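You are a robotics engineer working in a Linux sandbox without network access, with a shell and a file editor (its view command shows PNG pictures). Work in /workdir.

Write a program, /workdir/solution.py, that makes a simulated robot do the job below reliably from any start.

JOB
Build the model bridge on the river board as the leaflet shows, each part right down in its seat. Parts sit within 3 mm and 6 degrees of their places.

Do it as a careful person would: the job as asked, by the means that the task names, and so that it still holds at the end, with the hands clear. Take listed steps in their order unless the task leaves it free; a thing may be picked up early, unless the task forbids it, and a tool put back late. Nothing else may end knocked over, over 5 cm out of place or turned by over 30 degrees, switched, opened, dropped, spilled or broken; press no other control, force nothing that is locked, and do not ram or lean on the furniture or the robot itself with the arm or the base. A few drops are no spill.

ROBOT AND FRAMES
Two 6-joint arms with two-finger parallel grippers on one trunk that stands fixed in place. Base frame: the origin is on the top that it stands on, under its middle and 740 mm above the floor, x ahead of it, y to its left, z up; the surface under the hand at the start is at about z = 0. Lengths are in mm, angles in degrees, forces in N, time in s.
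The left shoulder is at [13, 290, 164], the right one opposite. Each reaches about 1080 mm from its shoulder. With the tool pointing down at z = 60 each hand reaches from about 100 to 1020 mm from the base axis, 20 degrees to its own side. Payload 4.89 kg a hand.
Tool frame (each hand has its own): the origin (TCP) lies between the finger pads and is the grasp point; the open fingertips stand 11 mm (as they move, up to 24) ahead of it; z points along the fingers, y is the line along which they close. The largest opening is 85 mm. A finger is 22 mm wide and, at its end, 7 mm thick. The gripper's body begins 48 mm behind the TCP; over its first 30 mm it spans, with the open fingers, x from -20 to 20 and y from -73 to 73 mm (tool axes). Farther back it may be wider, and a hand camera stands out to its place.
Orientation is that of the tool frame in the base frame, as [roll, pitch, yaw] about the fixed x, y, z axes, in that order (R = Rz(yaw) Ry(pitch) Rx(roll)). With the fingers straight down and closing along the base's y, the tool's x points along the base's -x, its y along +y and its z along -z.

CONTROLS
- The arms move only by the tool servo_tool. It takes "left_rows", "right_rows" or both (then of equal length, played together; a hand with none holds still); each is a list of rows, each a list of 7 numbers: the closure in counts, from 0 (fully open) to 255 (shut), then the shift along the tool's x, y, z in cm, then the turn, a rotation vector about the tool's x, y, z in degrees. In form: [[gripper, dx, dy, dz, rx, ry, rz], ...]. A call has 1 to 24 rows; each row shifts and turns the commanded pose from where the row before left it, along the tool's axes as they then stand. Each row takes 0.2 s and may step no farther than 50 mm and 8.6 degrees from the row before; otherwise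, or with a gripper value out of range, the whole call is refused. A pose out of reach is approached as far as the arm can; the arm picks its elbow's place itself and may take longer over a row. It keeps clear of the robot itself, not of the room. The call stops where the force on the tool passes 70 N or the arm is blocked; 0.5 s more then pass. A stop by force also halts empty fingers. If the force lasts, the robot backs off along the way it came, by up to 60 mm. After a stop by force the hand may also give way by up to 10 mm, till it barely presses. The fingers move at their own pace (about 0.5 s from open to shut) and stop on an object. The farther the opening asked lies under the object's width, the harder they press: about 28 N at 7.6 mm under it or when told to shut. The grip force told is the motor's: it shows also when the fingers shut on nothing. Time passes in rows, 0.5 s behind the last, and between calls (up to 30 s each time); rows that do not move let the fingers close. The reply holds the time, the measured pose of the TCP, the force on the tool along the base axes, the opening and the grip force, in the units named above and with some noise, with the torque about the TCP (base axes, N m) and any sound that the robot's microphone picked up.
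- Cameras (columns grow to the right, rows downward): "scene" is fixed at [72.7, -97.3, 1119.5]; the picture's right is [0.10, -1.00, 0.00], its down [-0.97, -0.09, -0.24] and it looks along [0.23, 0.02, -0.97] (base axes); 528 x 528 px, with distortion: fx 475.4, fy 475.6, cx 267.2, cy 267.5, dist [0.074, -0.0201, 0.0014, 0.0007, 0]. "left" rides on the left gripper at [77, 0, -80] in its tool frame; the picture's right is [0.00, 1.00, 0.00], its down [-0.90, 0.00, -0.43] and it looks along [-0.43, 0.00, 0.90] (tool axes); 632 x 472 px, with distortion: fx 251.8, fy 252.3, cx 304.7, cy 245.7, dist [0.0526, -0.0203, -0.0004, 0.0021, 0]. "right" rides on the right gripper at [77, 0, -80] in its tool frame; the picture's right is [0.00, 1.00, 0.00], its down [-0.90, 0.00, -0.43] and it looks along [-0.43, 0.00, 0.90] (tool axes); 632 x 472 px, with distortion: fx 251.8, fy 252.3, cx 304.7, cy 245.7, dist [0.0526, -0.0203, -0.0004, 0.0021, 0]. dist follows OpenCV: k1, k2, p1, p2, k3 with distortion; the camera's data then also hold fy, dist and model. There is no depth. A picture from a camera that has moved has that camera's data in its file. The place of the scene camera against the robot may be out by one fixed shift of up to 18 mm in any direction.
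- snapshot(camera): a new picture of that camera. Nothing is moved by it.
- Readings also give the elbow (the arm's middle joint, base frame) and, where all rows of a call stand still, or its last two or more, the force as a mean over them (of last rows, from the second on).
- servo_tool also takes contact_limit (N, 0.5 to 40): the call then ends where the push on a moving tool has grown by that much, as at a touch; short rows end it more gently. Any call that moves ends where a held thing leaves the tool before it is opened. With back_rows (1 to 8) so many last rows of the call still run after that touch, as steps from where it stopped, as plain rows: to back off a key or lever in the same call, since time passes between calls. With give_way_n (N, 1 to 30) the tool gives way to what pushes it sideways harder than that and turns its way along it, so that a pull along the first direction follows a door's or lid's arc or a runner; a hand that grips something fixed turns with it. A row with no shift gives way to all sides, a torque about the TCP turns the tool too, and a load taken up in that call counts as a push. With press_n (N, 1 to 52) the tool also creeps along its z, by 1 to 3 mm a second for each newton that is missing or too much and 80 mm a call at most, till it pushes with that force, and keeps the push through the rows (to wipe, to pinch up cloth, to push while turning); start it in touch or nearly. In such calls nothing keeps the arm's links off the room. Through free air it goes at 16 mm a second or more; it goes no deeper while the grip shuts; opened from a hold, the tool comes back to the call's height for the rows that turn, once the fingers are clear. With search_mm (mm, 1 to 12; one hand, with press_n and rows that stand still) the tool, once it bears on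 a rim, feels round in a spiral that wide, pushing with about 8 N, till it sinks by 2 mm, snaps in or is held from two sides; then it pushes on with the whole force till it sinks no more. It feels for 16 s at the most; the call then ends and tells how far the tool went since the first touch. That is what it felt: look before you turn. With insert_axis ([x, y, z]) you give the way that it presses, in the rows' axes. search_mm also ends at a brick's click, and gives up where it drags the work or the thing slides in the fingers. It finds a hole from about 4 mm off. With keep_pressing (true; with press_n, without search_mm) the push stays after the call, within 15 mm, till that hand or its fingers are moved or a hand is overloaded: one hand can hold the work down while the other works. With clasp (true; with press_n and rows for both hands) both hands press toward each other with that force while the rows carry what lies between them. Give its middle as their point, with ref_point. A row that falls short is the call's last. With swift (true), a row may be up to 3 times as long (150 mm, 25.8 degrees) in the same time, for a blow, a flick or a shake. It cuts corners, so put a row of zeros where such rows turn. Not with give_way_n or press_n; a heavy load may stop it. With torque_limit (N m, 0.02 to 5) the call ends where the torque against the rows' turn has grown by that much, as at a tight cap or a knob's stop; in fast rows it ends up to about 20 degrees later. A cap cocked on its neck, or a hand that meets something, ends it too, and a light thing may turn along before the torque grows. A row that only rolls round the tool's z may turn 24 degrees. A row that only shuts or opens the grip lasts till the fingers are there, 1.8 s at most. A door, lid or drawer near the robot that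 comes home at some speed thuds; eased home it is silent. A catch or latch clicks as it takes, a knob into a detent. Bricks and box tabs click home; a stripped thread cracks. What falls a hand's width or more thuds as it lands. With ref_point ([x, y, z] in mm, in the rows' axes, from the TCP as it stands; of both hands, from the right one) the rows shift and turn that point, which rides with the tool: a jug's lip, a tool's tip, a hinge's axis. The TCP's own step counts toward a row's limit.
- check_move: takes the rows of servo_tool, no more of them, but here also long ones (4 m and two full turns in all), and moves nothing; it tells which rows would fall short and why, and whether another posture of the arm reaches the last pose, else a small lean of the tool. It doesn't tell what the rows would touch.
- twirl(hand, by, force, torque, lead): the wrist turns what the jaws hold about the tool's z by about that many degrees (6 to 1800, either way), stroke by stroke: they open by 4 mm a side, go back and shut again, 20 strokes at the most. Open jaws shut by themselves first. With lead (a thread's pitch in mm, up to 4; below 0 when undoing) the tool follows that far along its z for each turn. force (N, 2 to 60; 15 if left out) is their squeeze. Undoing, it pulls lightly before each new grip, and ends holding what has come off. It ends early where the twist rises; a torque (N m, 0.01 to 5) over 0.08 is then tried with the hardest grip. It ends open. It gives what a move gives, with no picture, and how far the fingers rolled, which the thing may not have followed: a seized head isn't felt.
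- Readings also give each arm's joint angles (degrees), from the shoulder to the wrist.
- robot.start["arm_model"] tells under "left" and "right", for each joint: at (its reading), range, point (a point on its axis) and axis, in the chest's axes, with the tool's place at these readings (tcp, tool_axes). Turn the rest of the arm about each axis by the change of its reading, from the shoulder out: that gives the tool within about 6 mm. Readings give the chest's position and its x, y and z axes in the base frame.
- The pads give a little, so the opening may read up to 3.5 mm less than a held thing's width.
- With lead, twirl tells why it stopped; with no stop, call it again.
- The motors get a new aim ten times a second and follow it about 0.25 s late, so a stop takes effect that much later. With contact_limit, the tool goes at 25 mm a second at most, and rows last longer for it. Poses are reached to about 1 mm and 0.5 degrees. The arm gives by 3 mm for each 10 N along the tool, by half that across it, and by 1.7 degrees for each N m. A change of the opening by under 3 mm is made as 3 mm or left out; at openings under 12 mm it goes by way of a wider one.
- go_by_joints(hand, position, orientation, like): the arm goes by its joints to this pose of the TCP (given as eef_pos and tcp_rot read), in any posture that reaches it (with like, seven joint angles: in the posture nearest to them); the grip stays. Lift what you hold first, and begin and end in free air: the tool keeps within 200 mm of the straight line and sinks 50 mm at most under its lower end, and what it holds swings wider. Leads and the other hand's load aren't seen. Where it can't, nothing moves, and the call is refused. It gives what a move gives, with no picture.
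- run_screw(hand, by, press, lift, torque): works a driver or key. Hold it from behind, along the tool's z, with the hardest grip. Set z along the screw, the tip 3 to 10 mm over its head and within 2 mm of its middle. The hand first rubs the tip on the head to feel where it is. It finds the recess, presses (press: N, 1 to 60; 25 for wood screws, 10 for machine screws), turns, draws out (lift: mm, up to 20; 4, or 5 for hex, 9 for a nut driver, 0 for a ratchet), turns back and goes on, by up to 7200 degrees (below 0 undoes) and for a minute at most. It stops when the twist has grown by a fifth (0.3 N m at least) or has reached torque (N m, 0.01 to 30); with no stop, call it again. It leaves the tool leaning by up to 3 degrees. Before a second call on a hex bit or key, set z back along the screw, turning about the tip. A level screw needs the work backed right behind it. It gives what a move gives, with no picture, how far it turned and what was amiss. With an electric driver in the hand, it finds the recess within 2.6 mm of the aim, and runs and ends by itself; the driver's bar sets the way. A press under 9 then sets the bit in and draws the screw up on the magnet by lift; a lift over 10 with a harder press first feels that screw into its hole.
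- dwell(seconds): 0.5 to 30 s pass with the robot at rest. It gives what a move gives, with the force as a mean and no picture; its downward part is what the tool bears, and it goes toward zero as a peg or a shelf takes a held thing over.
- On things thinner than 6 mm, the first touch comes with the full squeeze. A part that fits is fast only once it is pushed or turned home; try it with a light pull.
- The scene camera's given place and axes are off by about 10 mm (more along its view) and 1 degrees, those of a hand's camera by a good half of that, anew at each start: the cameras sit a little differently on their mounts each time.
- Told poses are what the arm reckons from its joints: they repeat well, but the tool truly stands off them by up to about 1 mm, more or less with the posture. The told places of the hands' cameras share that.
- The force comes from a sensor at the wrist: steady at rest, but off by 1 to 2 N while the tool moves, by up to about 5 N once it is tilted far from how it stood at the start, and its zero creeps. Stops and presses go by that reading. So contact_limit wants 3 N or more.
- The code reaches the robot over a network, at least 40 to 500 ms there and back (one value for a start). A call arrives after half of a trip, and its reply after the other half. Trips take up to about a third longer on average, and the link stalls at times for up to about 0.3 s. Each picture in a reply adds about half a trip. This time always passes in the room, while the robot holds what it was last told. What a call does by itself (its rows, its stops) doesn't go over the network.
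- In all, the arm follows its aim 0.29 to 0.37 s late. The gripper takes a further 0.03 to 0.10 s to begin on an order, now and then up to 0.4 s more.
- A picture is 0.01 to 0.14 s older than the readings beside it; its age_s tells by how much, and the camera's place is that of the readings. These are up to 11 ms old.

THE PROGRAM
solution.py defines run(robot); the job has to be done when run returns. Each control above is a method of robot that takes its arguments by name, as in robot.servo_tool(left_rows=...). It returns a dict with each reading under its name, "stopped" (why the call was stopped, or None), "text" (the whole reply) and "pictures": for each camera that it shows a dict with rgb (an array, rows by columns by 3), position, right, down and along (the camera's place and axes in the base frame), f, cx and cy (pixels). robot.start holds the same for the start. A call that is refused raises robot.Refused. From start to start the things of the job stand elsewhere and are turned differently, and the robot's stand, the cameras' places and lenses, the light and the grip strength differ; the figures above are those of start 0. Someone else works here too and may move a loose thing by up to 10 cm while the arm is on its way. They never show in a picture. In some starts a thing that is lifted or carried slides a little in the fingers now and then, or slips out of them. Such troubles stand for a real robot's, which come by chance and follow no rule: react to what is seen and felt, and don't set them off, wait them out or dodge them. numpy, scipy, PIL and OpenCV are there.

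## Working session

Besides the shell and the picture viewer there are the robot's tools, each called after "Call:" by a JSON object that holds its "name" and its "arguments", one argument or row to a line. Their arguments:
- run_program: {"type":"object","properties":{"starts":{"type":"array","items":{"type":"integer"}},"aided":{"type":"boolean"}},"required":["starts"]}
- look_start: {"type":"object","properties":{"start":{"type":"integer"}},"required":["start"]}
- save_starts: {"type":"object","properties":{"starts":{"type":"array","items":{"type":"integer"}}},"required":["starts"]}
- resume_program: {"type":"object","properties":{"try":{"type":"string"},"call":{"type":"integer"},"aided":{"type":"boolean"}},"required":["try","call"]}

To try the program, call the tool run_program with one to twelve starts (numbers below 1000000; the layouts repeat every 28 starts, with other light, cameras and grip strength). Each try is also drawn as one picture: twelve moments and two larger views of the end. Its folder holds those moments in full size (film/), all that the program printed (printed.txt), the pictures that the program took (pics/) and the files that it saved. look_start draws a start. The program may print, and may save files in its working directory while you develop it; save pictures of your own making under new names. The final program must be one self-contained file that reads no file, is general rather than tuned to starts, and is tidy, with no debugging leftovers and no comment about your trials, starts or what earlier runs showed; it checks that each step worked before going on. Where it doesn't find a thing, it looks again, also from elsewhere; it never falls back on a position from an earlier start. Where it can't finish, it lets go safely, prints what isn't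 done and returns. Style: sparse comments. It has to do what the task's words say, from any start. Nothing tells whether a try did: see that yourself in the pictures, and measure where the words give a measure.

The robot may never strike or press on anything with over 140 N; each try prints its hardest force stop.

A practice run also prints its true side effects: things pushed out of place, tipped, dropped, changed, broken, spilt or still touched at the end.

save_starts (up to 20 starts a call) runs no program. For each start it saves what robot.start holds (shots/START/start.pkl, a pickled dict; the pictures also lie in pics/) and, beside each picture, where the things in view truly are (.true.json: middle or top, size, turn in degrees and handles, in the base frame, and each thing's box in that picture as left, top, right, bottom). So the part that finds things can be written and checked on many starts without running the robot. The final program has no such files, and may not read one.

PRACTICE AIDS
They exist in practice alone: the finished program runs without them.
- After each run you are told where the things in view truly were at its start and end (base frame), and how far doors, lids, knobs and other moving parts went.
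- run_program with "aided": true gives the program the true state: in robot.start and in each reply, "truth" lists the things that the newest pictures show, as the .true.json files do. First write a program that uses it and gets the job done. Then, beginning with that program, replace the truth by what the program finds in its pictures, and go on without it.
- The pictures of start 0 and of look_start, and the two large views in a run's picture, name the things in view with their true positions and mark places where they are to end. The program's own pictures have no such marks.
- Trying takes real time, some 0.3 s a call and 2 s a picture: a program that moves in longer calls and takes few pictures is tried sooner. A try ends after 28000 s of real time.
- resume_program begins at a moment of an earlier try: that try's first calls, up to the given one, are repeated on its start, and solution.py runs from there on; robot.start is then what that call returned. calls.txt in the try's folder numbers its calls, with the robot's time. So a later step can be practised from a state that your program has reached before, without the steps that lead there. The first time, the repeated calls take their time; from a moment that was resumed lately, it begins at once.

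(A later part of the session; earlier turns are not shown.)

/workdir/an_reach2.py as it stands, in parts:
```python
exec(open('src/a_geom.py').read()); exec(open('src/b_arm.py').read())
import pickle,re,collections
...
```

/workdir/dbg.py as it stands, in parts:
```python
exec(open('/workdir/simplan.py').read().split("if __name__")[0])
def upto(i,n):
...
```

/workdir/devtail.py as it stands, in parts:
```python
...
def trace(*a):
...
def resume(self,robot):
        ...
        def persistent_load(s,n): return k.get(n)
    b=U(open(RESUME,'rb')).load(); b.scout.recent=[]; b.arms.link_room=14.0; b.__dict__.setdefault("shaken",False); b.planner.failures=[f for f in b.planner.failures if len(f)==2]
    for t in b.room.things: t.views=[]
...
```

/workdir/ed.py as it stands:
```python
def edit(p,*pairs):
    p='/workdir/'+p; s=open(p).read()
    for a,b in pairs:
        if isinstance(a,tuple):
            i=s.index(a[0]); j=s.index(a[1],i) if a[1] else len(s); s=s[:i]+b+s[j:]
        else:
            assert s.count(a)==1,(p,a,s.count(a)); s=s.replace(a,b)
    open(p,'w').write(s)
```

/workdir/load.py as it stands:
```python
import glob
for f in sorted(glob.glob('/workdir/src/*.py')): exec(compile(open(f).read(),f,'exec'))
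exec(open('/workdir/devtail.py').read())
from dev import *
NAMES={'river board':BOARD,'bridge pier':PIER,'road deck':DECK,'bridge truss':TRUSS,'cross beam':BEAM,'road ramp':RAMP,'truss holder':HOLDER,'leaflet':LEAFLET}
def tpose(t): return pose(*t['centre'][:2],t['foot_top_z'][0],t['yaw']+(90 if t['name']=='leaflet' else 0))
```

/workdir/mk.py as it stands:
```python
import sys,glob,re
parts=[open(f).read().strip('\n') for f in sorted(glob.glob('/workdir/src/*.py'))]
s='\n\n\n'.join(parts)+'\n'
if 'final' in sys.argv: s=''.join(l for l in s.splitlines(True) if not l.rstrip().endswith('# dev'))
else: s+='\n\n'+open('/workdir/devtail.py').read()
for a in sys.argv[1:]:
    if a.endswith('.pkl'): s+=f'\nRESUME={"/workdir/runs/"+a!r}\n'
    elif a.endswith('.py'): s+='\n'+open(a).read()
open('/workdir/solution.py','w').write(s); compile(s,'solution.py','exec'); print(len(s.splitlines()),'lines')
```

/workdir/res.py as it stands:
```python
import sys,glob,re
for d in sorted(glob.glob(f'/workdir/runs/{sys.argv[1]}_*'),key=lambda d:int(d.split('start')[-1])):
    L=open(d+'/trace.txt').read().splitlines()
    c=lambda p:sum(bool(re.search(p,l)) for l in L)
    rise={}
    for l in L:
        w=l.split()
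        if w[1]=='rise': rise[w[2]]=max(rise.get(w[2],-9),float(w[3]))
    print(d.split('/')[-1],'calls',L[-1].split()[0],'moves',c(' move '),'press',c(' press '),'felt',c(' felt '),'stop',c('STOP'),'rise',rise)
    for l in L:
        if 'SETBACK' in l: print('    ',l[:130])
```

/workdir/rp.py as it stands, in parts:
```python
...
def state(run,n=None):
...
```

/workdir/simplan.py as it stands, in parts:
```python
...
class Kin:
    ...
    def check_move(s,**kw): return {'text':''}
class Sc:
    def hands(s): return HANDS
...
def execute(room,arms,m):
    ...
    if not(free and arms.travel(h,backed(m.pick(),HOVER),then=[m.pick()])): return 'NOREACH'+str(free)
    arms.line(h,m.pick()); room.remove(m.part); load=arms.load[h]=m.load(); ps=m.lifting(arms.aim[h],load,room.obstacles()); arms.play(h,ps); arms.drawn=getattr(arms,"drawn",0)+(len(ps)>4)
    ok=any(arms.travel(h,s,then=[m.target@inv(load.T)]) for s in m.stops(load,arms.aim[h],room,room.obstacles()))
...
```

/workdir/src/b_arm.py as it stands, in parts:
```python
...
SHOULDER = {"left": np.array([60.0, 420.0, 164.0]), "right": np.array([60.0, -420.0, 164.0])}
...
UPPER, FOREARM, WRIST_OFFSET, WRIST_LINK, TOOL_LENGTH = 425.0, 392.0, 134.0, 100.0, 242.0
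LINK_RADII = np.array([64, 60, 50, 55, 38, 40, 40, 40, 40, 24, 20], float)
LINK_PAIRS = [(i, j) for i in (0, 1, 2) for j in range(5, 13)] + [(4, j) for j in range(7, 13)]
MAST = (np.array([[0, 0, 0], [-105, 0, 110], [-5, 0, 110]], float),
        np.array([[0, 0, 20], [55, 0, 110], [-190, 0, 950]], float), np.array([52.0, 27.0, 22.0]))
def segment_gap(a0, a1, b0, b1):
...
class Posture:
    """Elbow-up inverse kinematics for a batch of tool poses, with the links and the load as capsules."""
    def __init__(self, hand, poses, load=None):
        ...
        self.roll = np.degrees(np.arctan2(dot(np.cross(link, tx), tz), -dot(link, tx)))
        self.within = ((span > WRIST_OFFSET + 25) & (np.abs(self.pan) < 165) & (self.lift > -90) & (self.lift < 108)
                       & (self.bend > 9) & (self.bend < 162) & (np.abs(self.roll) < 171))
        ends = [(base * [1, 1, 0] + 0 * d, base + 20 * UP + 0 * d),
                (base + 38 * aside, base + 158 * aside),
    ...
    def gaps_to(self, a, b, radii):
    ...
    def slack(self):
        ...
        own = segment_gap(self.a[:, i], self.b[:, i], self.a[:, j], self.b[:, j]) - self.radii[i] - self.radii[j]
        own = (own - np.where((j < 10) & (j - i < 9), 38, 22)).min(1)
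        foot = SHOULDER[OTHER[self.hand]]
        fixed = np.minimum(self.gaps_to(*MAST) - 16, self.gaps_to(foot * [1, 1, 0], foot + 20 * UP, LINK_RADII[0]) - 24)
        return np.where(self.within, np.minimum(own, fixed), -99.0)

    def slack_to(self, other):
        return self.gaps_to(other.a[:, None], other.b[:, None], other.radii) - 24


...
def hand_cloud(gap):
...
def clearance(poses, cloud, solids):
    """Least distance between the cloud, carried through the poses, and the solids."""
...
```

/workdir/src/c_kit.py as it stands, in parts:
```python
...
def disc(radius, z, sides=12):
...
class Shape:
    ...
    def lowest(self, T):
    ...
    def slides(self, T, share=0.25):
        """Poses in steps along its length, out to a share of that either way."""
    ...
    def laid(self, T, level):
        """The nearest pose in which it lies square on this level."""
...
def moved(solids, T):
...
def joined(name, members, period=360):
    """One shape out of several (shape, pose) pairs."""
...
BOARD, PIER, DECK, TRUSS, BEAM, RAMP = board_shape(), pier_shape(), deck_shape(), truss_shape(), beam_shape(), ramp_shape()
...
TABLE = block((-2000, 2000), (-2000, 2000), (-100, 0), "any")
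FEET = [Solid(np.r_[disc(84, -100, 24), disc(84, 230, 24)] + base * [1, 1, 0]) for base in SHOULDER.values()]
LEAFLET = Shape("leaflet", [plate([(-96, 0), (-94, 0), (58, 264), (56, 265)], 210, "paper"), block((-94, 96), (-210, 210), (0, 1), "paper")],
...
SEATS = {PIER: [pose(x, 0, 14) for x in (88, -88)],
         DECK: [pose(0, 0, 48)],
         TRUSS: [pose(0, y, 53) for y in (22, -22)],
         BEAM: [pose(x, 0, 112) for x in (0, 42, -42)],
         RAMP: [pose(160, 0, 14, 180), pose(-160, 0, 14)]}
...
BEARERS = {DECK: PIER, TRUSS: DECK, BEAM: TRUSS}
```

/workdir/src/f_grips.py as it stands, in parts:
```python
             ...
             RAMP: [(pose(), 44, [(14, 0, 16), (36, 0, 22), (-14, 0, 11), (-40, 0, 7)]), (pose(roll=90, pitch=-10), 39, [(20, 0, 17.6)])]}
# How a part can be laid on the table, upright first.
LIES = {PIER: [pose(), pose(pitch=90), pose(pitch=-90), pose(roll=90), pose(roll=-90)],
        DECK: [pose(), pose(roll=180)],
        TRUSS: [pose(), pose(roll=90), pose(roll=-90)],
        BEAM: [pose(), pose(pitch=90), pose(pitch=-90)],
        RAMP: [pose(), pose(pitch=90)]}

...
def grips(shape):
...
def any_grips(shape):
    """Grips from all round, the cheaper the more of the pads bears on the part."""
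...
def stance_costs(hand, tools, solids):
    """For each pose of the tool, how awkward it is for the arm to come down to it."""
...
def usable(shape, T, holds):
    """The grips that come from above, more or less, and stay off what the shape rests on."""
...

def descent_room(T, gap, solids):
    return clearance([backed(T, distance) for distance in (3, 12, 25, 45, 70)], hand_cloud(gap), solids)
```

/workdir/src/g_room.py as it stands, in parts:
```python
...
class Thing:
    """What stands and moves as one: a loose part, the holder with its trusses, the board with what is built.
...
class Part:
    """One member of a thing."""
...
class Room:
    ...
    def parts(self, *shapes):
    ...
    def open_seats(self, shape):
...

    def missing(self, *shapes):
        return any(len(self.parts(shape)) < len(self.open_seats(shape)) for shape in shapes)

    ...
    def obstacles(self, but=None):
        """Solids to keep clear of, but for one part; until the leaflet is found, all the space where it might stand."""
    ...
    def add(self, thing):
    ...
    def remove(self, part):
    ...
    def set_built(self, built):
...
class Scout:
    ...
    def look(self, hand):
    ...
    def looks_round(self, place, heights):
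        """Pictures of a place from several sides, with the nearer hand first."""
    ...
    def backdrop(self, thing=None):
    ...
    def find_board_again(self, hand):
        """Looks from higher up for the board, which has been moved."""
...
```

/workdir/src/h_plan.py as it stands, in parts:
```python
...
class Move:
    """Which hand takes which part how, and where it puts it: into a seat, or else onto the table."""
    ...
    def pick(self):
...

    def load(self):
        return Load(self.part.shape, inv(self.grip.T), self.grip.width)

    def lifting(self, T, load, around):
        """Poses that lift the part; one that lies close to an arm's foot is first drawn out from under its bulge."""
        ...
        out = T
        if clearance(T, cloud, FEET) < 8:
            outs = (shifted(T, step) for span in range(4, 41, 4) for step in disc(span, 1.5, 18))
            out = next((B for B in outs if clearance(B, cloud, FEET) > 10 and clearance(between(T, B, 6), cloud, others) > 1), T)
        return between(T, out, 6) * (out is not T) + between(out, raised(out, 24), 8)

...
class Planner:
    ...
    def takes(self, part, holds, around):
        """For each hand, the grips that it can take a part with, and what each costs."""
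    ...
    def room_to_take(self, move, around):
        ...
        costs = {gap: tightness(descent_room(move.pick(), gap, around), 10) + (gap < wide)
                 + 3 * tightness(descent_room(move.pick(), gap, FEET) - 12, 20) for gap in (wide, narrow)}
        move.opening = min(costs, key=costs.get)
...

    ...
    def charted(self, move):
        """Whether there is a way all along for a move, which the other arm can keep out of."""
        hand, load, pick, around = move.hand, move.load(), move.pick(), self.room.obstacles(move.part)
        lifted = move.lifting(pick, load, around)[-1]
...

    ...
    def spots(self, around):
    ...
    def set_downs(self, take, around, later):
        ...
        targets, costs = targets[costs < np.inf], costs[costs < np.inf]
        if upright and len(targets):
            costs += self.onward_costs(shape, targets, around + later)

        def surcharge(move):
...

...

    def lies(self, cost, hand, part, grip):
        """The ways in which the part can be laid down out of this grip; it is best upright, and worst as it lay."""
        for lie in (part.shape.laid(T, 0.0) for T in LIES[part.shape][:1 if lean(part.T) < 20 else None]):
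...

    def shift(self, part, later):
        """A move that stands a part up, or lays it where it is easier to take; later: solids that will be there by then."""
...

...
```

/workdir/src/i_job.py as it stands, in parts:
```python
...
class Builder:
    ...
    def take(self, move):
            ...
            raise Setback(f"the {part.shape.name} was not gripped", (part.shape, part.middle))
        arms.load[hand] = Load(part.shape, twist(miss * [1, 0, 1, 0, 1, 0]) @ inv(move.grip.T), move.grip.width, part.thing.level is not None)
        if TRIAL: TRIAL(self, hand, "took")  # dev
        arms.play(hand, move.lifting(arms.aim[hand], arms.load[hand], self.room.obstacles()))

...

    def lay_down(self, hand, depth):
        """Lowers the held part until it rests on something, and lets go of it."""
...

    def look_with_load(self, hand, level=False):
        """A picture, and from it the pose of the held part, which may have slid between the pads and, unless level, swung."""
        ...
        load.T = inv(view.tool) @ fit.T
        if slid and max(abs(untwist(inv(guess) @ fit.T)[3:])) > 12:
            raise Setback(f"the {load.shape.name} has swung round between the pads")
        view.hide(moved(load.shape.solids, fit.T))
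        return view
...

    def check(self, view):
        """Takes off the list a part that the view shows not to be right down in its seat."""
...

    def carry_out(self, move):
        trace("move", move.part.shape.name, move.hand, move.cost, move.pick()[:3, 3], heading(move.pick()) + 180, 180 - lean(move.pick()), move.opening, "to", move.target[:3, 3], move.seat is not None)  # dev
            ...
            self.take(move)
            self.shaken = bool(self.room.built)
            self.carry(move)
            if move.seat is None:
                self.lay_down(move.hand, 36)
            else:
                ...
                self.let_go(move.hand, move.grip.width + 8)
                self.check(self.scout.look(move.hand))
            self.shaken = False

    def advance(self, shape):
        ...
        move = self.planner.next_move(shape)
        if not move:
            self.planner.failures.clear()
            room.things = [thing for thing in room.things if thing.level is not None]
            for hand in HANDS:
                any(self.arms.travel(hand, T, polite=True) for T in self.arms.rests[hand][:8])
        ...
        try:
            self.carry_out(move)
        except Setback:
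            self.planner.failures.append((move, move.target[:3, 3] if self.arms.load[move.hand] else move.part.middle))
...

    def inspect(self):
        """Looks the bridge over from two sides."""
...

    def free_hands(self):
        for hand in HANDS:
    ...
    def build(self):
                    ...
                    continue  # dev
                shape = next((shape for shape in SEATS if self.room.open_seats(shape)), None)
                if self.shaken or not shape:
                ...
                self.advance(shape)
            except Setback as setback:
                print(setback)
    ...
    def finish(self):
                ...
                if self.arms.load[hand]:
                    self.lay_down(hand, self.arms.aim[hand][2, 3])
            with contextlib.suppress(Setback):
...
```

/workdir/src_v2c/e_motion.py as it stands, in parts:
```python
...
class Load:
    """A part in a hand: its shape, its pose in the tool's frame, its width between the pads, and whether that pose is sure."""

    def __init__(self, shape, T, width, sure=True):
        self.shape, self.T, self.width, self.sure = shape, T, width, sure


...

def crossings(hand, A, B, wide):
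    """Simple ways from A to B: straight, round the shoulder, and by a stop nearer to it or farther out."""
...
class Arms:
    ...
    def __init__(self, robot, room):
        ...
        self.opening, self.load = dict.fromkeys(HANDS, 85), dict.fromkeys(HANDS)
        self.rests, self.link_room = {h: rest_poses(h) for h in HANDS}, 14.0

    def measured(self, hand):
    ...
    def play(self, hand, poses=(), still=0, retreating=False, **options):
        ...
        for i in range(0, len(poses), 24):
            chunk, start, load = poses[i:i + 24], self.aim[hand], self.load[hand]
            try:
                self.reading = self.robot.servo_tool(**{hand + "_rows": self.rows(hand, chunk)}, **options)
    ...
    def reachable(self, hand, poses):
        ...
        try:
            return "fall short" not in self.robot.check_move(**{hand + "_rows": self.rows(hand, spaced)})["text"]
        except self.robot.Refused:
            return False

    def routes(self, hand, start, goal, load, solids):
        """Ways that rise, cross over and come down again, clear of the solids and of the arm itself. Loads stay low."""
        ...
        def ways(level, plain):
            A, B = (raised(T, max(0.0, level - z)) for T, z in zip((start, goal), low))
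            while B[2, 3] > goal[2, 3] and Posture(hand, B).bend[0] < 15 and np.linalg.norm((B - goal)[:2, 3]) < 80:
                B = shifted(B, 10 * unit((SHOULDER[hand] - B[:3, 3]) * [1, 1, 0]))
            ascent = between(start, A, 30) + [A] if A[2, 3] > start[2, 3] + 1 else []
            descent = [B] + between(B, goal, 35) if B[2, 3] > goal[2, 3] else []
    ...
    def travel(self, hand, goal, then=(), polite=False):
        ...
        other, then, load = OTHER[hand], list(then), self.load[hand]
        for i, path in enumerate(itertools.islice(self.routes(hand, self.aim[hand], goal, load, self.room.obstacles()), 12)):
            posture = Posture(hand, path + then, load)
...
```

```bash
cd /workdir && export OMP_NUM_THREADS=1 OPENBLAS_NUM_THREADS=1 && cat > t1.py <<'E'
exec(open('rp.py').read()); exec(open('why.py').read())
R,b=state('024_start55',326); pl=b.planner; room=b.room
for p in room.parts(RAMP):
    print(untwist(p.T).round(1),p.thing.level); around=room.obstacles(p); holds=grips(RAMP)+any_grips(RAMP)
    print(len(usable(RAMP,p.T,holds)))
    for h,hs,cs in pl.takes(p,holds,around):
        ms=[m for g,c in zip(hs,cs) for m in pl.lies(c,h,p,g)]
        print(h,len(hs),len(ms),[ (round(m.cost,1),round(pl.room_to_take(m,around),1)) for m in sorted(ms,key=lambda m:m.cost)[:6]])
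    pl.shift(p,[])
    print('spots',len(pl.spots(around)))
E
python t1.py
```

```text
[ 335.3 -445.7   20.8  -89.7    4.1   -4.8] 0.0
268
left 50 0 []
right 204 0 []
spots 91
```

```bash
cd /workdir && export OMP_NUM_THREADS=1 OPENBLAS_NUM_THREADS=1 && cat > e1.py <<'E'
from ed import edit
edit('src/b_arm.py',
 ('''MAST = (np.array''','''# The gaps that are kept between one link and another; the last two links stand for the load.
MARGINS = np.array([[38] * 6 + [30] * 3 + [22, 22, 48, 48]] + [[38] * 10 + [22] * 3] * 4)
MAST = (np.array'''),
 ('''        self.within = ((span > WRIST_OFFSET + 25) & (np.abs(self.pan) < 165) & (self.lift > -90) & (self.lift < 108)
                       & (self.bend > 9) & (self.bend < 162) & (np.abs(self.roll) < 171))
''','''        self.reserve = UPPER + FOREARM - 3 - np.hypot(r, h)
        self.within = ((span > WRIST_OFFSET + 25) & (np.abs(self.pan) < 165) & (self.lift > -90) & (self.lift < 108)
                       & (self.bend < 162) & (np.abs(self.roll) < 171))
'''),
 (('''        own = (own - np.where((j < 10)''','''    def slack_to'''),'''        foot = SHOULDER[OTHER[self.hand]]
        across = segment_gap(self.a, self.b, foot * [1, 1, 0], foot + 20 * UP) - self.radii - LINK_RADII[0]
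        gaps = np.c_[own - MARGINS[i, j], across - MARGINS[0, :len(self.radii)], self.gaps_to(*MAST) - 16, self.reserve / 2]
        return np.where(self.within, gaps.min(1), -99.0)

'''))
edit('src/c_kit.py',('disc(84, -100, 24), disc(84, 230, 24)','disc(100, -100, 24), disc(100, 230, 24)'))
edit('src/e_motion.py',
 ('''            A, B = (raised(T, max(0.0, level - z)) for T, z in zip((start, goal), low))
            while B[2, 3] > goal[2, 3] and Posture(hand, B).bend[0] < 15 and np.linalg.norm((B - goal)[:2, 3]) < 80:
                B = shifted(B, 10 * unit((SHOULDER[hand] - B[:3, 3]) * [1, 1, 0]))
''','''            A, B = (overhead(hand, T, level - z) if level > z else T for T, z in zip((start, goal), low))
'''),
 ('''def crossings(''','''def overhead(hand, T, height):
    """The pose so much higher up; at the end of the arm's reach it lies nearer to the shoulder."""
    poses = [shifted(T, height * UP + step * unit((SHOULDER[hand] - T[:3, 3]) * [1, 1, 0])) for step in range(0, 121, 10)]
    return poses[np.argmax(Posture(hand, poses).reserve > 4)]


def crossings('''),
 ('''        self.rests, self.link_room = {h: rest_poses(h) for h in HANDS}, 14.0
''','''        self.rests, self.link_room, self.refused = {h: rest_poses(h) for h in HANDS}, 14.0, []
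'''),
 ('''            chunk, start, load = poses[i:i + 24], self.aim[hand], self.load[hand]
''','''            chunk, start, load, self.refused = poses[i:i + 24], self.aim[hand], self.load[hand], []
'''),
 (('''        try:
            return "fall short"''','''    def routes('''),'''        question = {hand + "_rows": self.rows(hand, spaced)}
        with contextlib.suppress(self.robot.Refused):
            if question not in self.refused and "fall short" not in self.robot.check_move(**question)["text"]:
                return True
        self.refused.append(question)
        return False

'''),
 ('self.room.obstacles()), 12)):','self.room.obstacles()), 9)):'))
edit('src/f_grips.py',
 ('''# How a part can be laid on the table, upright first.''','''# How a part can be laid on the table, upright first and then by how far it is from that.'''),
 ('DECK: [pose(), pose(roll=180)]','DECK: [pose(), pose(pitch=90), pose(pitch=-90), pose(roll=180)]'),
 ('RAMP: [pose(), pose(pitch=90)]}','RAMP: [pose(), pose(pitch=90), pose(roll=90), pose(roll=-90)]}'),
 ('''def descent_room(''','''def can_lay(shape, lie, grip):
    return bool(usable(shape, lie, [grip])) and apply(lie @ grip.T, hand_cloud(grip.width))[:, 2].min() > 0.5


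def righting_grips(shape, lie):
    """For each direction of the hand, the best grip by which a part that lies so can be laid down a better way."""
    better = [shape.laid(T, 0.0) for T in itertools.takewhile(lambda T: T[2, :3] @ lie[2, :3] < 0.9, LIES[shape])]
    holds = [grip for grip in usable(shape, lie, any_grips(shape)) if any(can_lay(shape, T, grip) for T in better)]
    return {tuple(grip.T[:3, :3].round(2).ravel()): grip for grip in sorted(holds, key=lambda grip: -grip.cost)}.values()


def descent_room('''))
edit('src/h_plan.py',
 ('range(4, 41, 4)','range(4, 61, 4)'),
 ('''        if clearance(T, cloud, FEET) < 8:''','''        if clearance(T, cloud, FEET) < 10:'''),
 ('clearance(B, cloud, FEET) > 10 and','clearance(B, cloud, FEET) > 12 and'),
 ('FEET) - 12, 20)','FEET) + 4, 20)'),
 ('''        if upright and len(targets):
            costs += self.onward_costs(shape, targets, around + later)
''','''        if not len(targets):
            return
        if upright:
            costs += self.onward_costs(shape, targets, around + later)
        else:
            onward = itertools.product(self.scout.hands(), righting_grips(shape, take.target))
            costs += functools.reduce(np.minimum, (stance_costs(hand, targets @ hold.T, around) for hand, hold in onward), 30.0)
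'''),
 (('''        """The ways in which the part can be laid down''','''    def shift('''),'''        """The ways in which the part can be laid down out of this grip."""
        for rank, T in enumerate(LIES[part.shape][:1 if lean(part.T) < 20 else None]):
            lie = part.shape.laid(T, 0.0)
            if can_lay(part.shape, lie, grip):
                yield Move(cost + 20 * rank ** 0.5 + (lean(lie @ grip.T @ FINGERS_DOWN) / 20) ** 2, hand, part, grip, lie)

'''))
edit('src/e_motion.py',
 ('''    """A part in a hand: its shape, its pose in the tool's frame, its width between the pads, and whether that pose is sure."""

    def __init__(self, shape, T, width, sure=True):
        self.shape, self.T, self.width, self.sure = shape, T, width, sure
''','''    """A part in a hand: the grip that it was taken with, its pose in the tool's frame, and whether that pose is sure."""

    def __init__(self, shape, grip, sure=True):
        self.shape, self.grip, self.width, self.T, self.sure = shape, grip, grip.width, inv(grip.T), sure
'''))
edit('src/h_plan.py',('''    def load(self):
        return Load(self.part.shape, inv(self.grip.T), self.grip.width)

''',''),('move.hand, move.load(), move.pick()','move.hand, Load(move.part.shape, move.grip), move.pick()'))
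edit('src/i_job.py',
 ('''        arms.load[hand] = Load(part.shape, twist(miss * [1, 0, 1, 0, 1, 0]) @ inv(move.grip.T), move.grip.width, part.thing.level is not None)
''','''        load = arms.load[hand] = Load(part.shape, move.grip, part.thing.level is not None)
        load.T = twist(miss * [1, 0, 1, 0, 1, 0]) @ load.T
'''),
 ('move.lifting(arms.aim[hand], arms.load[hand], self','move.lifting(arms.aim[hand], load, self'),
 (('''    def lay_down(''','''    def look_with_load'''),'''    def lay_down(self, hand, force):
        """Lowers the held part until it rests on something, presses it flat and lets go of it."""
        arms, load = self.arms, self.arms.load[hand]
        arms.line(hand, raised(arms.aim[hand], -6 - load.shape.lowest(arms.aim[hand] @ load.T)), step=3, contact_limit=3.5)
        arms.press_home(hand, force)
        T = arms.measured(hand) @ load.T
        flat = load.shape.laid(T, 0.0)
        trace("laid", load.shape.name, untwist(T), load.shape.lowest(T))  # dev
        if np.linalg.norm(apply(T - flat, load.shape.middle)) < 10:
            self.room.add(Thing(load.shape, flat))
        else:
            self.lost[load.shape] = T[:3, 3]
        self.let_go(hand, load.width + 12)

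    def shed(self, hand):
        """Frees the hand by laying its part on the table; failing that, on whatever is under it."""
        arms, load, planner = self.arms, self.arms.load[hand], self.planner
        arms.rise(hand, arms.aim[hand][2, 3] + 40)
        part = Part(Thing(load.shape, arms.aim[hand] @ inv(load.grip.T)))
        takes = sorted(planner.lies(0.0, hand, part, load.grip), key=lambda move: move.cost)
        tools = (move.target @ load.grip.T for take in takes for move in itertools.islice(planner.set_downs(take, self.room.obstacles(), []), 10))
        over_table = any(arms.travel(hand, raised(T, 28 - load.shape.lowest(T @ load.T))) for T in tools)
        self.lay_down(hand, 8 if over_table else 2)

'''),
 ('''        if slid and max(abs(untwist(inv(guess) @ fit.T)[3:])) > 12:
            raise Setback(f"the {load.shape.name} has swung round between the pads")
''',''),
 ('self.lay_down(move.hand, 36)','self.lay_down(move.hand, 5)'),
 ('self.lay_down(hand, self.arms.aim[hand][2, 3])','self.lay_down(hand, 2)'),
 (('''    def check(self, view):''','''    def carry_out'''),'''    def looks_seated(self, view, shape, seat):
        """Whether a view shows a part to be right down in its seat; None if it shows too little of it."""
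        site, rest = self.room.site, [member for member in self.room.built if member[1] is not seat]
        place, around = site.T @ seat, moved(joined("rest", [(BOARD, pose())] + rest).solids, site.T) + self.scout.backdrop(site)
        near = Fit([view], shape, place, (0.7,) * 6, around)
        if near.count > 50:
            wide = strongest(Fit([view], shape, T, (4, 4, 5, 5, 5, 3), around, (5, 5, 10, 0, 0, 0)) for T in shape.slides(place))
            trace("SEATED" if seat is self.room.built[-1][1] else "  still", shape.name, near.count, near.support, untwist(inv(place) @ near.T), wide.support, untwist(inv(place) @ wide.T), self.arms.reading["t"])  # dev
            rise = apply(inv(place) @ near.T, shape.hull.points)[:, 2] - shape.hull.points[:, 2]
            trace("  rise", shape.name, rise.max(), rise.min())  # dev
            return bool(near.support > max(0.4, wide.support - 0.12) and np.abs(rise).max() < 3.6)

    def check(self, views):
        """Takes the parts off the list that none of the views shows in their seats, so that they are looked for closely."""
        room = self.room
        verdicts = {(shape, id(seat)): [] for shape, seat in room.built if all(BEARERS.get(other) is not shape for other, _ in room.built)}
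        for view in views:
            if not self.measure_site([view]):
                view = self.scout.find_board_again(view.hand)
            for shape, seat in room.built:
                if (shape, id(seat)) in verdicts:
                    verdicts[shape, id(seat)].append(self.looks_seated(view, shape, seat))
        for shape, seat in room.built:
            seen = verdicts.get((shape, id(seat)), [])
            if False in seen and True not in seen:
                print(f"a {shape.name} does not seem to be in its seat")
                trace("SETBACK unseated", shape.name)  # dev
                room.set_built([member for member in room.built if member[1] is not seat])
                self.lost[shape] = apply(room.site.T @ seat, shape.middle)

'''),
 ('''            self.shaken = bool(self.room.built)
''','''            self.shaken = True
'''),
 ('''                self.check(self.scout.look(move.hand))
            self.shaken = False
''','''                self.check([self.scout.look(move.hand)])
            self.shaken = self.room.step() is None
'''),
 (('''        if not move:
''','''        try:
            self.carry_out'''),'''        if not move:
            self.start_afresh(shape)
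            raise Setback(f"no way was found to bring a {shape.name} to its seat")
'''),
 (('''    def inspect(self):''','''    def free_hands'''),'''    def start_afresh(self, shape):
        """Takes the hands away and forgets earlier failures or, with none, where the parts of this shape lie."""
        room, failures = self.room, self.planner.failures
        for part in room.parts(*SEATS):
            if part.thing in room.things and (part.thing.level is None or part.shape is shape and not failures):
                room.things.remove(part.thing)
                self.lost[part.shape] = part.middle
        failures.clear()
        for hand in HANDS:
            any(self.arms.travel(hand, T, polite=True) for T in self.arms.rests[hand][:8])

    def inspect(self):
        """Looks the bridge over from two sides."""
        self.shaken = False
        if self.room.built:
            self.check(itertools.islice(self.scout.looks_round(self.room.site.T[:3, 3], (240, 300)), 2))

'''),
 (('''                shape = next((shape for shape in SEATS''','''            except Setback as setback:'''),'''                if self.shaken:
                    self.inspect()
                if self.room.step() is None:
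                    return
                self.advance(self.room.step())
'''))
edit('src/g_room.py',('''    def missing(self''','''    def step(self):
        """The shape of the leaflet's first step that is not done yet."""
        return next((shape for shape in SEATS if self.open_seats(shape)), None)

    def missing(self'''))
edit('simplan.py',('load=arms.load[h]=m.load()','load=arms.load[h]=Load(m.part.shape,m.grip)'))
edit('devtail.py',('b.__dict__.setdefault("shaken",False);','b.__dict__.setdefault("shaken",False); b.arms.refused=[];'))
E
python e1.py && python mk.py && (python simplan.py 0 1 2 3 4 5 6 7 8 9 10 11 12 13 > s1.txt & python simplan.py 14 15 16 17 18 19 20 21 22 23 24 25 26 27 > s2.txt; wait; cat s1.txt s2.txt | cut -c1-200)
```

```text
2254 lines
0  pL2 pL2 dL2 tL2 tL2 bL2 bR2 bR3 rL2 rR3 DONE 6s rows 466 drawn 0
1  pL1 pR2 dL2 tL1 tL1 bR2 bR2 bL5 rR2 rL15>[ 200. -200.]l0 rR2 DONE 6s rows 688 drawn 1
2  pL1 pL2 dL2 tL1 tL2 bR2 bR2 bR2 rR2 rL10>[ 320. -120.]l0 rL2 DONE 8s rows 522 drawn 1
3  pR2 pR4 dL2 tL1 tL2 bR2 bR2 bR2 rR2 rR3 DONE 4s rows 510 drawn 0
4  pL2 pL2 dL5(4s) tR2 tR2 bR2 bL2 bR2 rR1 rL2 DONE 8s rows 557 drawn 1
5  pL2 pL9 dR3 tL1 tL2 bR2 bL2 bL3 rR2 rR2 DONE 7s rows 671 drawn 1
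6  pL1 pL2 dR2 tR2 tR2 bR2 bR2 bR2 rR2 rR2 DONE 5s rows 551 drawn 1
7  pL1 pR2 dR3 tL2 tL2 bR2 bR2 bR3 rR2 rL12 DONE 6s rows 557 drawn 1
8  pL2 pR2 dL2 tL1 tL2 bL2 bR2 bR2 rR2 rL2 DONE 4s rows 535 drawn 0
9  pL1 pL2 dL2 tL2 tL2 bR2 bR2 bL2 rR2 rR6(5s) DONE 9s rows 493 drawn 0
10  pL1 pL2 dL2 tR1 tR3 bR2 bR2 bL2 rR1 rR2 DONE 5s rows 529 drawn 0
11  pL2 pR2 dL2 tR1 tR1 bR2 bR2 bR4 rL2 rR2 DONE 5s rows 643 drawn 0
12  pL2 pR2 dL2 tR2 tR2 bL2 bR2 bR2 rR1 rL2 DONE 5s rows 556 drawn 0
13  pL2 pR4 dL2 rR8>[ 320. -120.]l0 rR7>[160. -80.]l0 bR6>[ 440. -520.]l0 bR6>[ 440. -200.]l0 tR2 tL5 bR2 bL3 bR7 rR2 rL8 DONE 12s rows 984 drawn 0
14  pL2 pR3 dL2 tL2 tL2 bR2 bR2 bL2 rR3 rL10 DONE 7s rows 634 drawn 1
15  pL1 pR4 dL2 tL1 tL2 bR2 bR2 bR2 rR2 rL3 DONE 5s rows 498 drawn 0
16  pL1 pR2 dL2 tL1 tL2 bR2 bR2 bL2 rL2 rL2 DONE 5s rows 521 drawn 0
17  pL1 pL2 dL2 tL1 tL2 bR2 bR2 bR2 rL5 rL13 DONE 10s rows 490 drawn 1
18  pL2 pL2 dL2 tL2 tL2 bL2 bR2 bL3 rR1 rL4>[160.  80.]l0 rL1 DONE 5s rows 474 drawn 0
19  pL1 pR2 dR5(4s) tL2 tL2 bR2 bR2 bR2 rR2 rL2 DONE 8s rows 517 drawn 1
20  pL1 pR3 dL2 tL1 tL2 bR2 bL2 bL2 rR1 rL2 DONE 5s rows 609 drawn 0
21  pL1 pR5 dL9 tR4 tR7 bR2 bR2 bR2 rR2 rR2 DONE 4s rows 554 drawn 0
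22  pL1 pR4 dL2 tL1 tL2 bR2 bL2 bR2 rR2 rL5 DONE 5s rows 539 drawn 2
23  pL2 pL2 dL2 tL1 tL1 bR2 bL2 bR2 rR2 rL3 DONE 6s rows 713 drawn 1
24  pL1 pL2 dR3 tR2 tR2 bR2 bR2 bL4 rL2 rL4 DONE 6s rows 574 drawn 1
25  pL1 pR2 dL2 tL2 tL2 bL2 bR2 bR2 rR2 rL5>[160.  80.]l0 rL2 DONE 6s rows 704 drawn 1
26  pR2 pR5 dL2 rR7>[240. -80.]l0 rR8>[360. -80.]l0 bR4>[ 360. -320.]l0 bR5>[440. -80.]l0(3s) tR1 tL5 bR2 bR3 bR4 rR1 rL8 DONE 14s rows 935 drawn 0
27  pL1 pL2 dL2 tL2 tL2 bR2 bL2 bR2 rR2 rL9>[160.  80.]l0 rL1 DONE 8s rows 656 drawn 0
```

```bash
cd /workdir && cat > e1.py <<'E'
from ed import edit
edit('src/i_job.py',
 ('''                self.lay_down(move.hand, 5)
''','''                self.lay_down(move.hand, 5)
                self.shaken = False
'''),
 ('''                self.check([self.scout.look(move.hand)])
            self.shaken = self.room.step() is None
''','''                self.shaken = self.room.step() is None
                self.check([self.scout.look(move.hand)])
'''))
E
python e1.py && python mk.py
```

```text
2255 lines
```

Call:
{"name": "run_program", "arguments": {
  "starts": [55,35,32,34,41,42]
}}

```text
start 55: the program ran to its end; ended at 672 s after 403 calls; force stops 0; side effects: none; picture: runs/025_start55/film.png
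truly, at the start (base frame, mm): river board middle [295.0, 31.0, 10.0], turned -90.0 degrees; bridge pier middle [427.0, 177.0, 23.0], turned 36.0 degrees; bridge pier middle [364.0, 306.0, 23.0], turned 143.0 degrees; road ramp middle [339.0, -471.0, 24.0], turned -10.0 degrees; road deck middle [296.0, 409.0, 7.0], turned -170.0 degrees; bridge truss middle [410.0, 34.0, 48.0], turned -90.0 degrees; bridge truss middle [454.0, 34.0, 48.0], turned -90.0 degrees; cross beam middle [107.0, 23.0, 10.0], turned -113.0 degrees; cross beam middle [421.0, -121.0, 10.0], turned -112.0 degrees; cross beam middle [483.0, -241.0, 10.0], turned 20.0 degrees; leaflet middle [600.0, 34.0, 133.0], turned -88.0 degrees; truss holder middle [432.0, 34.0, 13.0], turned -90.0 degrees
truly, at the end (base frame, mm): river board middle [295.0, 32.0, 10.0], turned -91.0 degrees; bridge pier middle [294.0, -56.0, 37.0], turned 89.0 degrees; road ramp middle [294.0, -127.0, 38.0], turned 89.0 degrees; bridge pier middle [296.0, 120.0, 37.0], turned 90.0 degrees; road ramp middle [296.0, 192.0, 38.0], turned -90.0 degrees; road deck middle [296.0, 32.0, 55.0], turned -91.0 degrees; bridge truss middle [318.0, 32.0, 89.0], turned -91.0 degrees; bridge truss middle [274.0, 32.0, 89.0], turned -91.0 degrees; cross beam middle [296.0, 74.0, 122.0], turned -91.0 degrees; cross beam middle [296.0, 32.0, 122.0], turned 89.0 degrees; cross beam middle [296.0, -10.0, 122.0], turned 90.0 degrees; truss holder middle [433.0, 34.0, 13.0], turned -90.0 degrees; leaflet middle [600.0, 34.0, 133.0], turned -88.0 degrees
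the pier slipped out of the left hand
the beam has slid too far up between the pads
the left hand found no way to the ramp
the left hand found no way to the ramp
The bridge is built.

start 35: the program ran to its end; ended at 492 s after 283 calls; force stops 0; side effects: none; picture: runs/025_start35/film.png
truly, at the start (base frame, mm): river board middle [259.0, -13.0, 10.0], turned 88.0 degrees; bridge pier middle [149.0, 277.0, 23.0], turned 1.0 degrees; road ramp middle [498.0, -286.0, 24.0], turned -109.0 degrees; bridge pier middle [285.0, 257.0, 23.0], turned -112.0 degrees; road ramp middle [202.0, -368.0, 24.0], turned -103.0 degrees; road deck middle [242.0, 430.0, 7.0], turned -11.0 degrees; bridge truss middle [377.0, 78.0, 48.0], turned -88.0 degrees; bridge truss middle [421.0, 79.0, 48.0], turned -88.0 degrees; cross beam middle [430.0, -209.0, 10.0], turned 15.0 degrees; cross beam middle [415.0, -351.0, 10.0], turned 14.0 degrees; cross beam middle [410.0, -76.0, 10.0], turned -160.0 degrees; leaflet middle [604.0, 20.0, 133.0], turned -90.0 degrees; truss holder middle [399.0, 79.0, 13.0], turned -88.0 degrees
truly, at the end (base frame, mm): river board middle [259.0, -13.0, 10.0], turned 88.0 degrees; bridge pier middle [257.0, -100.0, 37.0], turned 88.0 degrees; road ramp middle [265.0, 147.0, 38.0], turned -92.0 degrees; bridge pier middle [262.0, 75.0, 37.0], turned -92.0 degrees; road ramp middle [254.0, -172.0, 38.0], turned 88.0 degrees; road deck middle [259.0, -12.0, 55.0], turned -92.0 degrees; bridge truss middle [237.0, -12.0, 89.0], turned -92.0 degrees; bridge truss middle [281.0, -13.0, 89.0], turned -92.0 degrees; cross beam middle [259.0, -12.0, 122.0], turned 88.0 degrees; cross beam middle [258.0, -54.0, 122.0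], turned 89.0 degrees; cross beam middle [260.0, 30.0, 122.0], turned -91.0 degrees; truss holder middle [399.0, 79.0, 13.0], turned -88.0 degrees; antler piece middle [315.0, 549.0, 56.0], turned -90.0 degrees; leaflet middle [604.0, 20.0, 133.0], turned -90.0 degrees; moose muzzle middle [315.0, 587.0, 38.0], turned -90.0 degrees; fir sapling middle [315.0, 625.0, 44.0], turned -90.0 degrees
a beam does not seem to be in its seat
The bridge is built.

start 32: the program ran to its end; ended at 486 s after 308 calls; force stops 0; side effects: none; picture: runs/025_start32/film.png
truly, at the start (base frame, mm): river board middle [198.0, -32.0, 10.0], turned -87.0 degrees; bridge pier middle [375.0, 240.0, 23.0], turned 160.0 degrees; road ramp middle [446.0, -395.0, 24.0], turned 125.0 degrees; bridge pier middle [449.0, 330.0, 23.0], turned -65.0 degrees; road ramp middle [322.0, -338.0, 24.0], turned 176.0 degrees; road deck middle [229.0, 450.0, 7.0], turned -10.0 degrees; bridge truss middle [381.0, 17.0, 48.0], turned -69.0 degrees; bridge truss middle [422.0, 33.0, 48.0], turned -69.0 degrees; cross beam middle [343.0, 144.0, 10.0], turned -153.0 degrees; cross beam middle [301.0, -240.0, 10.0], turned -160.0 degrees; cross beam middle [418.0, -117.0, 10.0], turned 176.0 degrees; leaflet middle [596.0, 41.0, 133.0], turned -91.0 degrees; truss holder middle [401.0, 25.0, 13.0], turned -69.0 degrees
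truly, at the end (base frame, mm): river board middle [197.0, -33.0, 10.0], turned -88.0 degrees; bridge pier middle [193.0, 55.0, 37.0], turned 93.0 degrees; road ramp middle [204.0, -192.0, 38.0], turned 93.0 degrees; bridge pier middle [201.0, -121.0, 37.0], turned -88.0 degrees; road ramp middle [191.0, 126.0, 38.0], turned -88.0 degrees; road deck middle [197.0, -33.0, 55.0], turned -87.0 degrees; bridge truss middle [218.0, -33.0, 89.0], turned -87.0 degrees; bridge truss middle [174.0, -35.0, 89.0], turned -87.0 degrees; cross beam middle [195.0, 8.0, 122.0], turned -87.0 degrees; cross beam middle [198.0, -75.0, 122.0], turned -87.0 degrees; cross beam middle [196.0, -34.0, 122.0], turned 93.0 degrees; truss holder middle [403.0, 26.0, 13.0], turned -69.0 degrees; antler piece middle [315.0, 549.0, 56.0], turned -90.0 degrees; slotted holder middle [315.0, 625.0, 13.0], turned -90.0 degrees; leaflet middle [596.0, 41.0, 133.0], turned -91.0 degrees
The bridge is built.

start 34: the program ran to its end; ended at 457 s after 279 calls; force stops 0; side effects: none; picture: runs/025_start34/film.png
truly, at the start (base frame, mm): river board middle [240.0, 14.0, 10.0], turned -84.0 degrees; bridge pier middle [455.0, 230.0, 23.0], turned 22.0 degrees; road ramp middle [390.0, -265.0, 24.0], turned -33.0 degrees; bridge pier middle [384.0, 195.0, 23.0], turned -38.0 degrees; road ramp middle [256.0, -320.0, 24.0], turned -7.0 degrees; road deck middle [232.0, 404.0, 7.0], turned 148.0 degrees; bridge truss middle [409.0, -64.0, 48.0], turned -75.0 degrees; bridge truss middle [451.0, -52.0, 48.0], turned -75.0 degrees; cross beam middle [506.0, -329.0, 10.0], turned 50.0 degrees; cross beam middle [396.0, -170.0, 10.0], turned 87.0 degrees; cross beam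 middle [535.0, -239.0, 10.0], turned 123.0 degrees; leaflet middle [613.0, 79.0, 133.0], turned -91.0 degrees; truss holder middle [430.0, -58.0, 13.0], turned -75.0 degrees
truly, at the end (base frame, mm): river board middle [239.0, 14.0, 10.0], turned -85.0 degrees; bridge pier middle [248.0, -73.0, 37.0], turned 95.0 degrees; road ramp middle [225.0, 174.0, 38.0], turned -85.0 degrees; bridge pier middle [232.0, 102.0, 37.0], turned -85.0 degrees; road ramp middle [255.0, -144.0, 38.0], turned 95.0 degrees; road deck middle [240.0, 14.0, 55.0], turned 95.0 degrees; bridge truss middle [219.0, 12.0, 89.0], turned -84.0 degrees; bridge truss middle [262.0, 17.0, 89.0], turned -84.0 degrees; cross beam middle [245.0, -28.0, 122.0], turned 96.0 degrees; cross beam middle [241.0, 15.0, 122.0], turned 96.0 degrees; cross beam middle [236.0, 56.0, 122.0], turned 96.0 degrees; truss holder middle [430.0, -58.0, 13.0], turned -75.0 degrees; leaflet middle [613.0, 79.0, 133.0], turned -91.0 degrees
the pier is no longer where it was
The bridge is built.

start 41: the program ran to its end; ended at 963 s after 572 calls; force stops 0; side effects: none; picture: runs/025_start41/film.png
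truly, at the start (base frame, mm): river board middle [238.0, -382.0, 10.0], turned -85.0 degrees; bridge pier middle [342.0, -63.0, 23.0], turned -148.0 degrees; road ramp middle [459.0, -799.0, 24.0], turned 149.0 degrees; bridge pier middle [456.0, -162.0, 23.0], turned 156.0 degrees; road ramp middle [172.0, -743.0, 24.0], turned 150.0 degrees; road deck middle [238.0, 47.0, 7.0], turned -8.0 degrees; bridge truss middle [351.0, -386.0, 48.0], turned -87.0 degrees; bridge truss middle [395.0, -383.0, 48.0], turned -87.0 degrees; cross beam middle [358.0, -237.0, 10.0], turned -57.0 degrees; cross beam middle [365.0, -630.0, 10.0], turned -44.0 degrees; cross beam middle [290.0, -804.0, 10.0], turned 47.0 degrees; antler piece middle [315.0, 149.0, 56.0], turned -90.0 degrees; moose muzzle middle [315.0, 187.0, 38.0], turned -90.0 degrees; fir sapling middle [315.0, 225.0, 44.0], turned -90.0 degrees; slotted holder middle [315.0, 225.0, 13.0], turned -90.0 degrees; moose scarf middle [315.0, 263.0, 43.0], turned -90.0 degrees
truly, at the end (base frame, mm): river board middle [239.0, -379.0, 10.0], turned -86.0 degrees; bridge pier middle [233.0, -292.0, 37.0], turned -86.0 degrees; road ramp middle [488.0, -758.0, 22.0], turned 134.0 degrees; bridge pier middle [246.0, -468.0, 37.0], turned 94.0 degrees; road ramp middle [227.0, -221.0, 38.0], turned -85.0 degrees; road deck middle [239.0, -381.0, 55.0], turned -86.0 degrees; bridge truss middle [261.0, -379.0, 89.0], turned -86.0 degrees; cross beam middle [242.0, -423.0, 122.0], turned 94.0 degrees; leaflet middle [604.0, -359.0, 133.0], turned -89.0 degrees; truss holder middle [373.0, -385.0, 13.0], turned -87.0 degrees
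the pier was not gripped
the ramp slipped out of the right hand
a beam does not seem to be in its seat
the beam has slid too far up between the pads
no way was found to bring a ramp to its seat
no way was found to bring a ramp to its seat
no way was found to bring a ramp to its seat
no way was found to bring a ramp to its seat
no way was found to bring a ramp to its seat
no way was found to bring a ramp to its seat
no way was found to bring a ramp to its seat
no way was found to bring a ramp to its seat
no way was found to bring a ramp to its seat
no way was found to bring a ramp to its seat
no way was found to bring a ramp to its seat
no way was found to bring a ramp to its seat
Not in place: 1 x ramp

start 42: the program ran to its end; ended at 509 s after 287 calls; force stops 0; side effects: none; picture: runs/025_start42/film.png
truly, at the start (base frame, mm): river board middle [285.0, 2.0, 10.0], turned -90.0 degrees; bridge pier middle [100.0, 279.0, 23.0], turned -161.0 degrees; road ramp middle [559.0, -345.0, 24.0], turned -142.0 degrees; bridge pier middle [425.0, 181.0, 23.0], turned -166.0 degrees; road ramp middle [189.0, -379.0, 24.0], turned 59.0 degrees; road deck middle [450.0, 341.0, 7.0], turned 160.0 degrees; bridge truss middle [386.0, 30.0, 48.0], turned -92.0 degrees; bridge truss middle [430.0, 28.0, 48.0], turned -92.0 degrees; cross beam middle [418.0, -112.0, 10.0], turned -104.0 degrees; cross beam middle [138.0, -193.0, 10.0], turned -134.0 degrees; cross beam middle [459.0, -246.0, 10.0], turned 155.0 degrees; leaflet middle [603.0, -59.0, 133.0], turned -90.0 degrees; truss holder middle [408.0, 29.0, 13.0], turned -92.0 degrees
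truly, at the end (base frame, mm): river board middle [286.0, 3.0, 10.0], turned -91.0 degrees; bridge pier middle [285.0, -85.0, 37.0], turned -91.0 degrees; road ramp middle [287.0, 162.0, 38.0], turned -90.0 degrees; bridge pier middle [287.0, 90.0, 37.0], turned -91.0 degrees; road ramp middle [284.0, -157.0, 38.0], turned 89.0 degrees; road deck middle [287.0, 2.0, 55.0], turned 89.0 degrees; bridge truss middle [265.0, 3.0, 89.0], turned -91.0 degrees; bridge truss middle [309.0, 3.0, 89.0], turned -91.0 degrees; cross beam middle [287.0, 3.0, 122.0], turned -90.0 degrees; cross beam middle [287.0, 45.0, 122.0], turned -90.0 degrees; cross beam middle [286.0, -39.0, 122.0], turned 90.0 degrees; truss holder middle [408.0, 29.0, 13.0], turned -92.0 degrees; leaflet middle [604.0, -57.0, 133.0], turned -90.0 degrees
the ramp is no longer where it was
The bridge is built.
```

```bash
cd /workdir && python res.py 025
```

```text
025_start32 calls #307 moves 10 press 12 felt 4 stop 0 rise {'pier': 0.44, 'deck': 0.11, 'truss': 2.21, 'beam': 1.77, 'ramp': 2.01}
025_start34 calls #278 moves 11 press 10 felt 1 stop 0 rise {'pier': 1.85, 'deck': 0.33, 'truss': 2.47, 'beam': 0.5, 'ramp': 1.81}
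     #65 SETBACK the pier is no longer where it was 100.50 [454.5 230.6 23.0]
025_start35 calls #282 moves 10 press 10 felt 0 stop 0 rise {'pier': 0.8, 'deck': 0.26, 'truss': 0.79, 'beam': 2.66, 'ramp': 1.67}
     #262 SETBACK unseated beam
025_start41 calls #572 moves 15 press 9 felt 2 stop 1 rise {'pier': 0.66, 'deck': 0.8, 'truss': 2.54, 'beam': 1.05, 'ramp': 0.68}
     #68 SETBACK the pier was not gripped 112.00 [455.6 -162.4 23.7]
     #146 SETBACK the ramp slipped out of the right hand 244.10 [448.6 -729.1 122.6]
     #315 SETBACK unseated beam
     #358 SETBACK the beam has slid too far up between the pads 629.10 None
     #423 SETBACK no way was found to bring a ramp to its seat 740.30 None
     #427 SETBACK no way was found to bring a ramp to its seat 743.10 None
     #434 SETBACK no way was found to bring a ramp to its seat 751.70 None
     #516 SETBACK no way was found to bring a ramp to its seat 868.40 None
     #523 SETBACK no way was found to bring a ramp to its seat 876.40 None
     #530 SETBACK no way was found to bring a ramp to its seat 888.80 None
     #537 SETBACK no way was found to bring a ramp to its seat 901.40 None
     #544 SETBACK no way was found to bring a ramp to its seat 913.90 None
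     #551 SETBACK no way was found to bring a ramp to its seat 926.50 None
     #558 SETBACK no way was found to bring a ramp to its seat 938.90 None
     #565 SETBACK no way was found to bring a ramp to its seat 951.10 None
     #572 SETBACK no way was found to bring a ramp to its seat 963.20 None
025_start42 calls #286 moves 11 press 10 felt 0 stop 0 rise {'pier': 0.74, 'deck': 0.19, 'truss': 0.02, 'beam': 2.11, 'ramp': 2.18}
     #251 SETBACK the ramp is no longer where it was 447.20 [187.3 -379.2 24.1]
025_start55 calls #402 moves 16 press 10 felt 2 stop 1 rise {'pier': 0.97, 'deck': 0.36, 'truss': -0.02, 'beam': 1.33, 'ramp': 1.57}
     #68 SETBACK the pier slipped out of the left hand 116.40 [300.8 6.8 121.8]
     #241 SETBACK the beam has slid too far up between the pads 414.00 None
     #343 SETBACK the left hand found no way to the ramp 583.10 None
     #354 SETBACK the left hand found no way to the ramp 588.20 None
```

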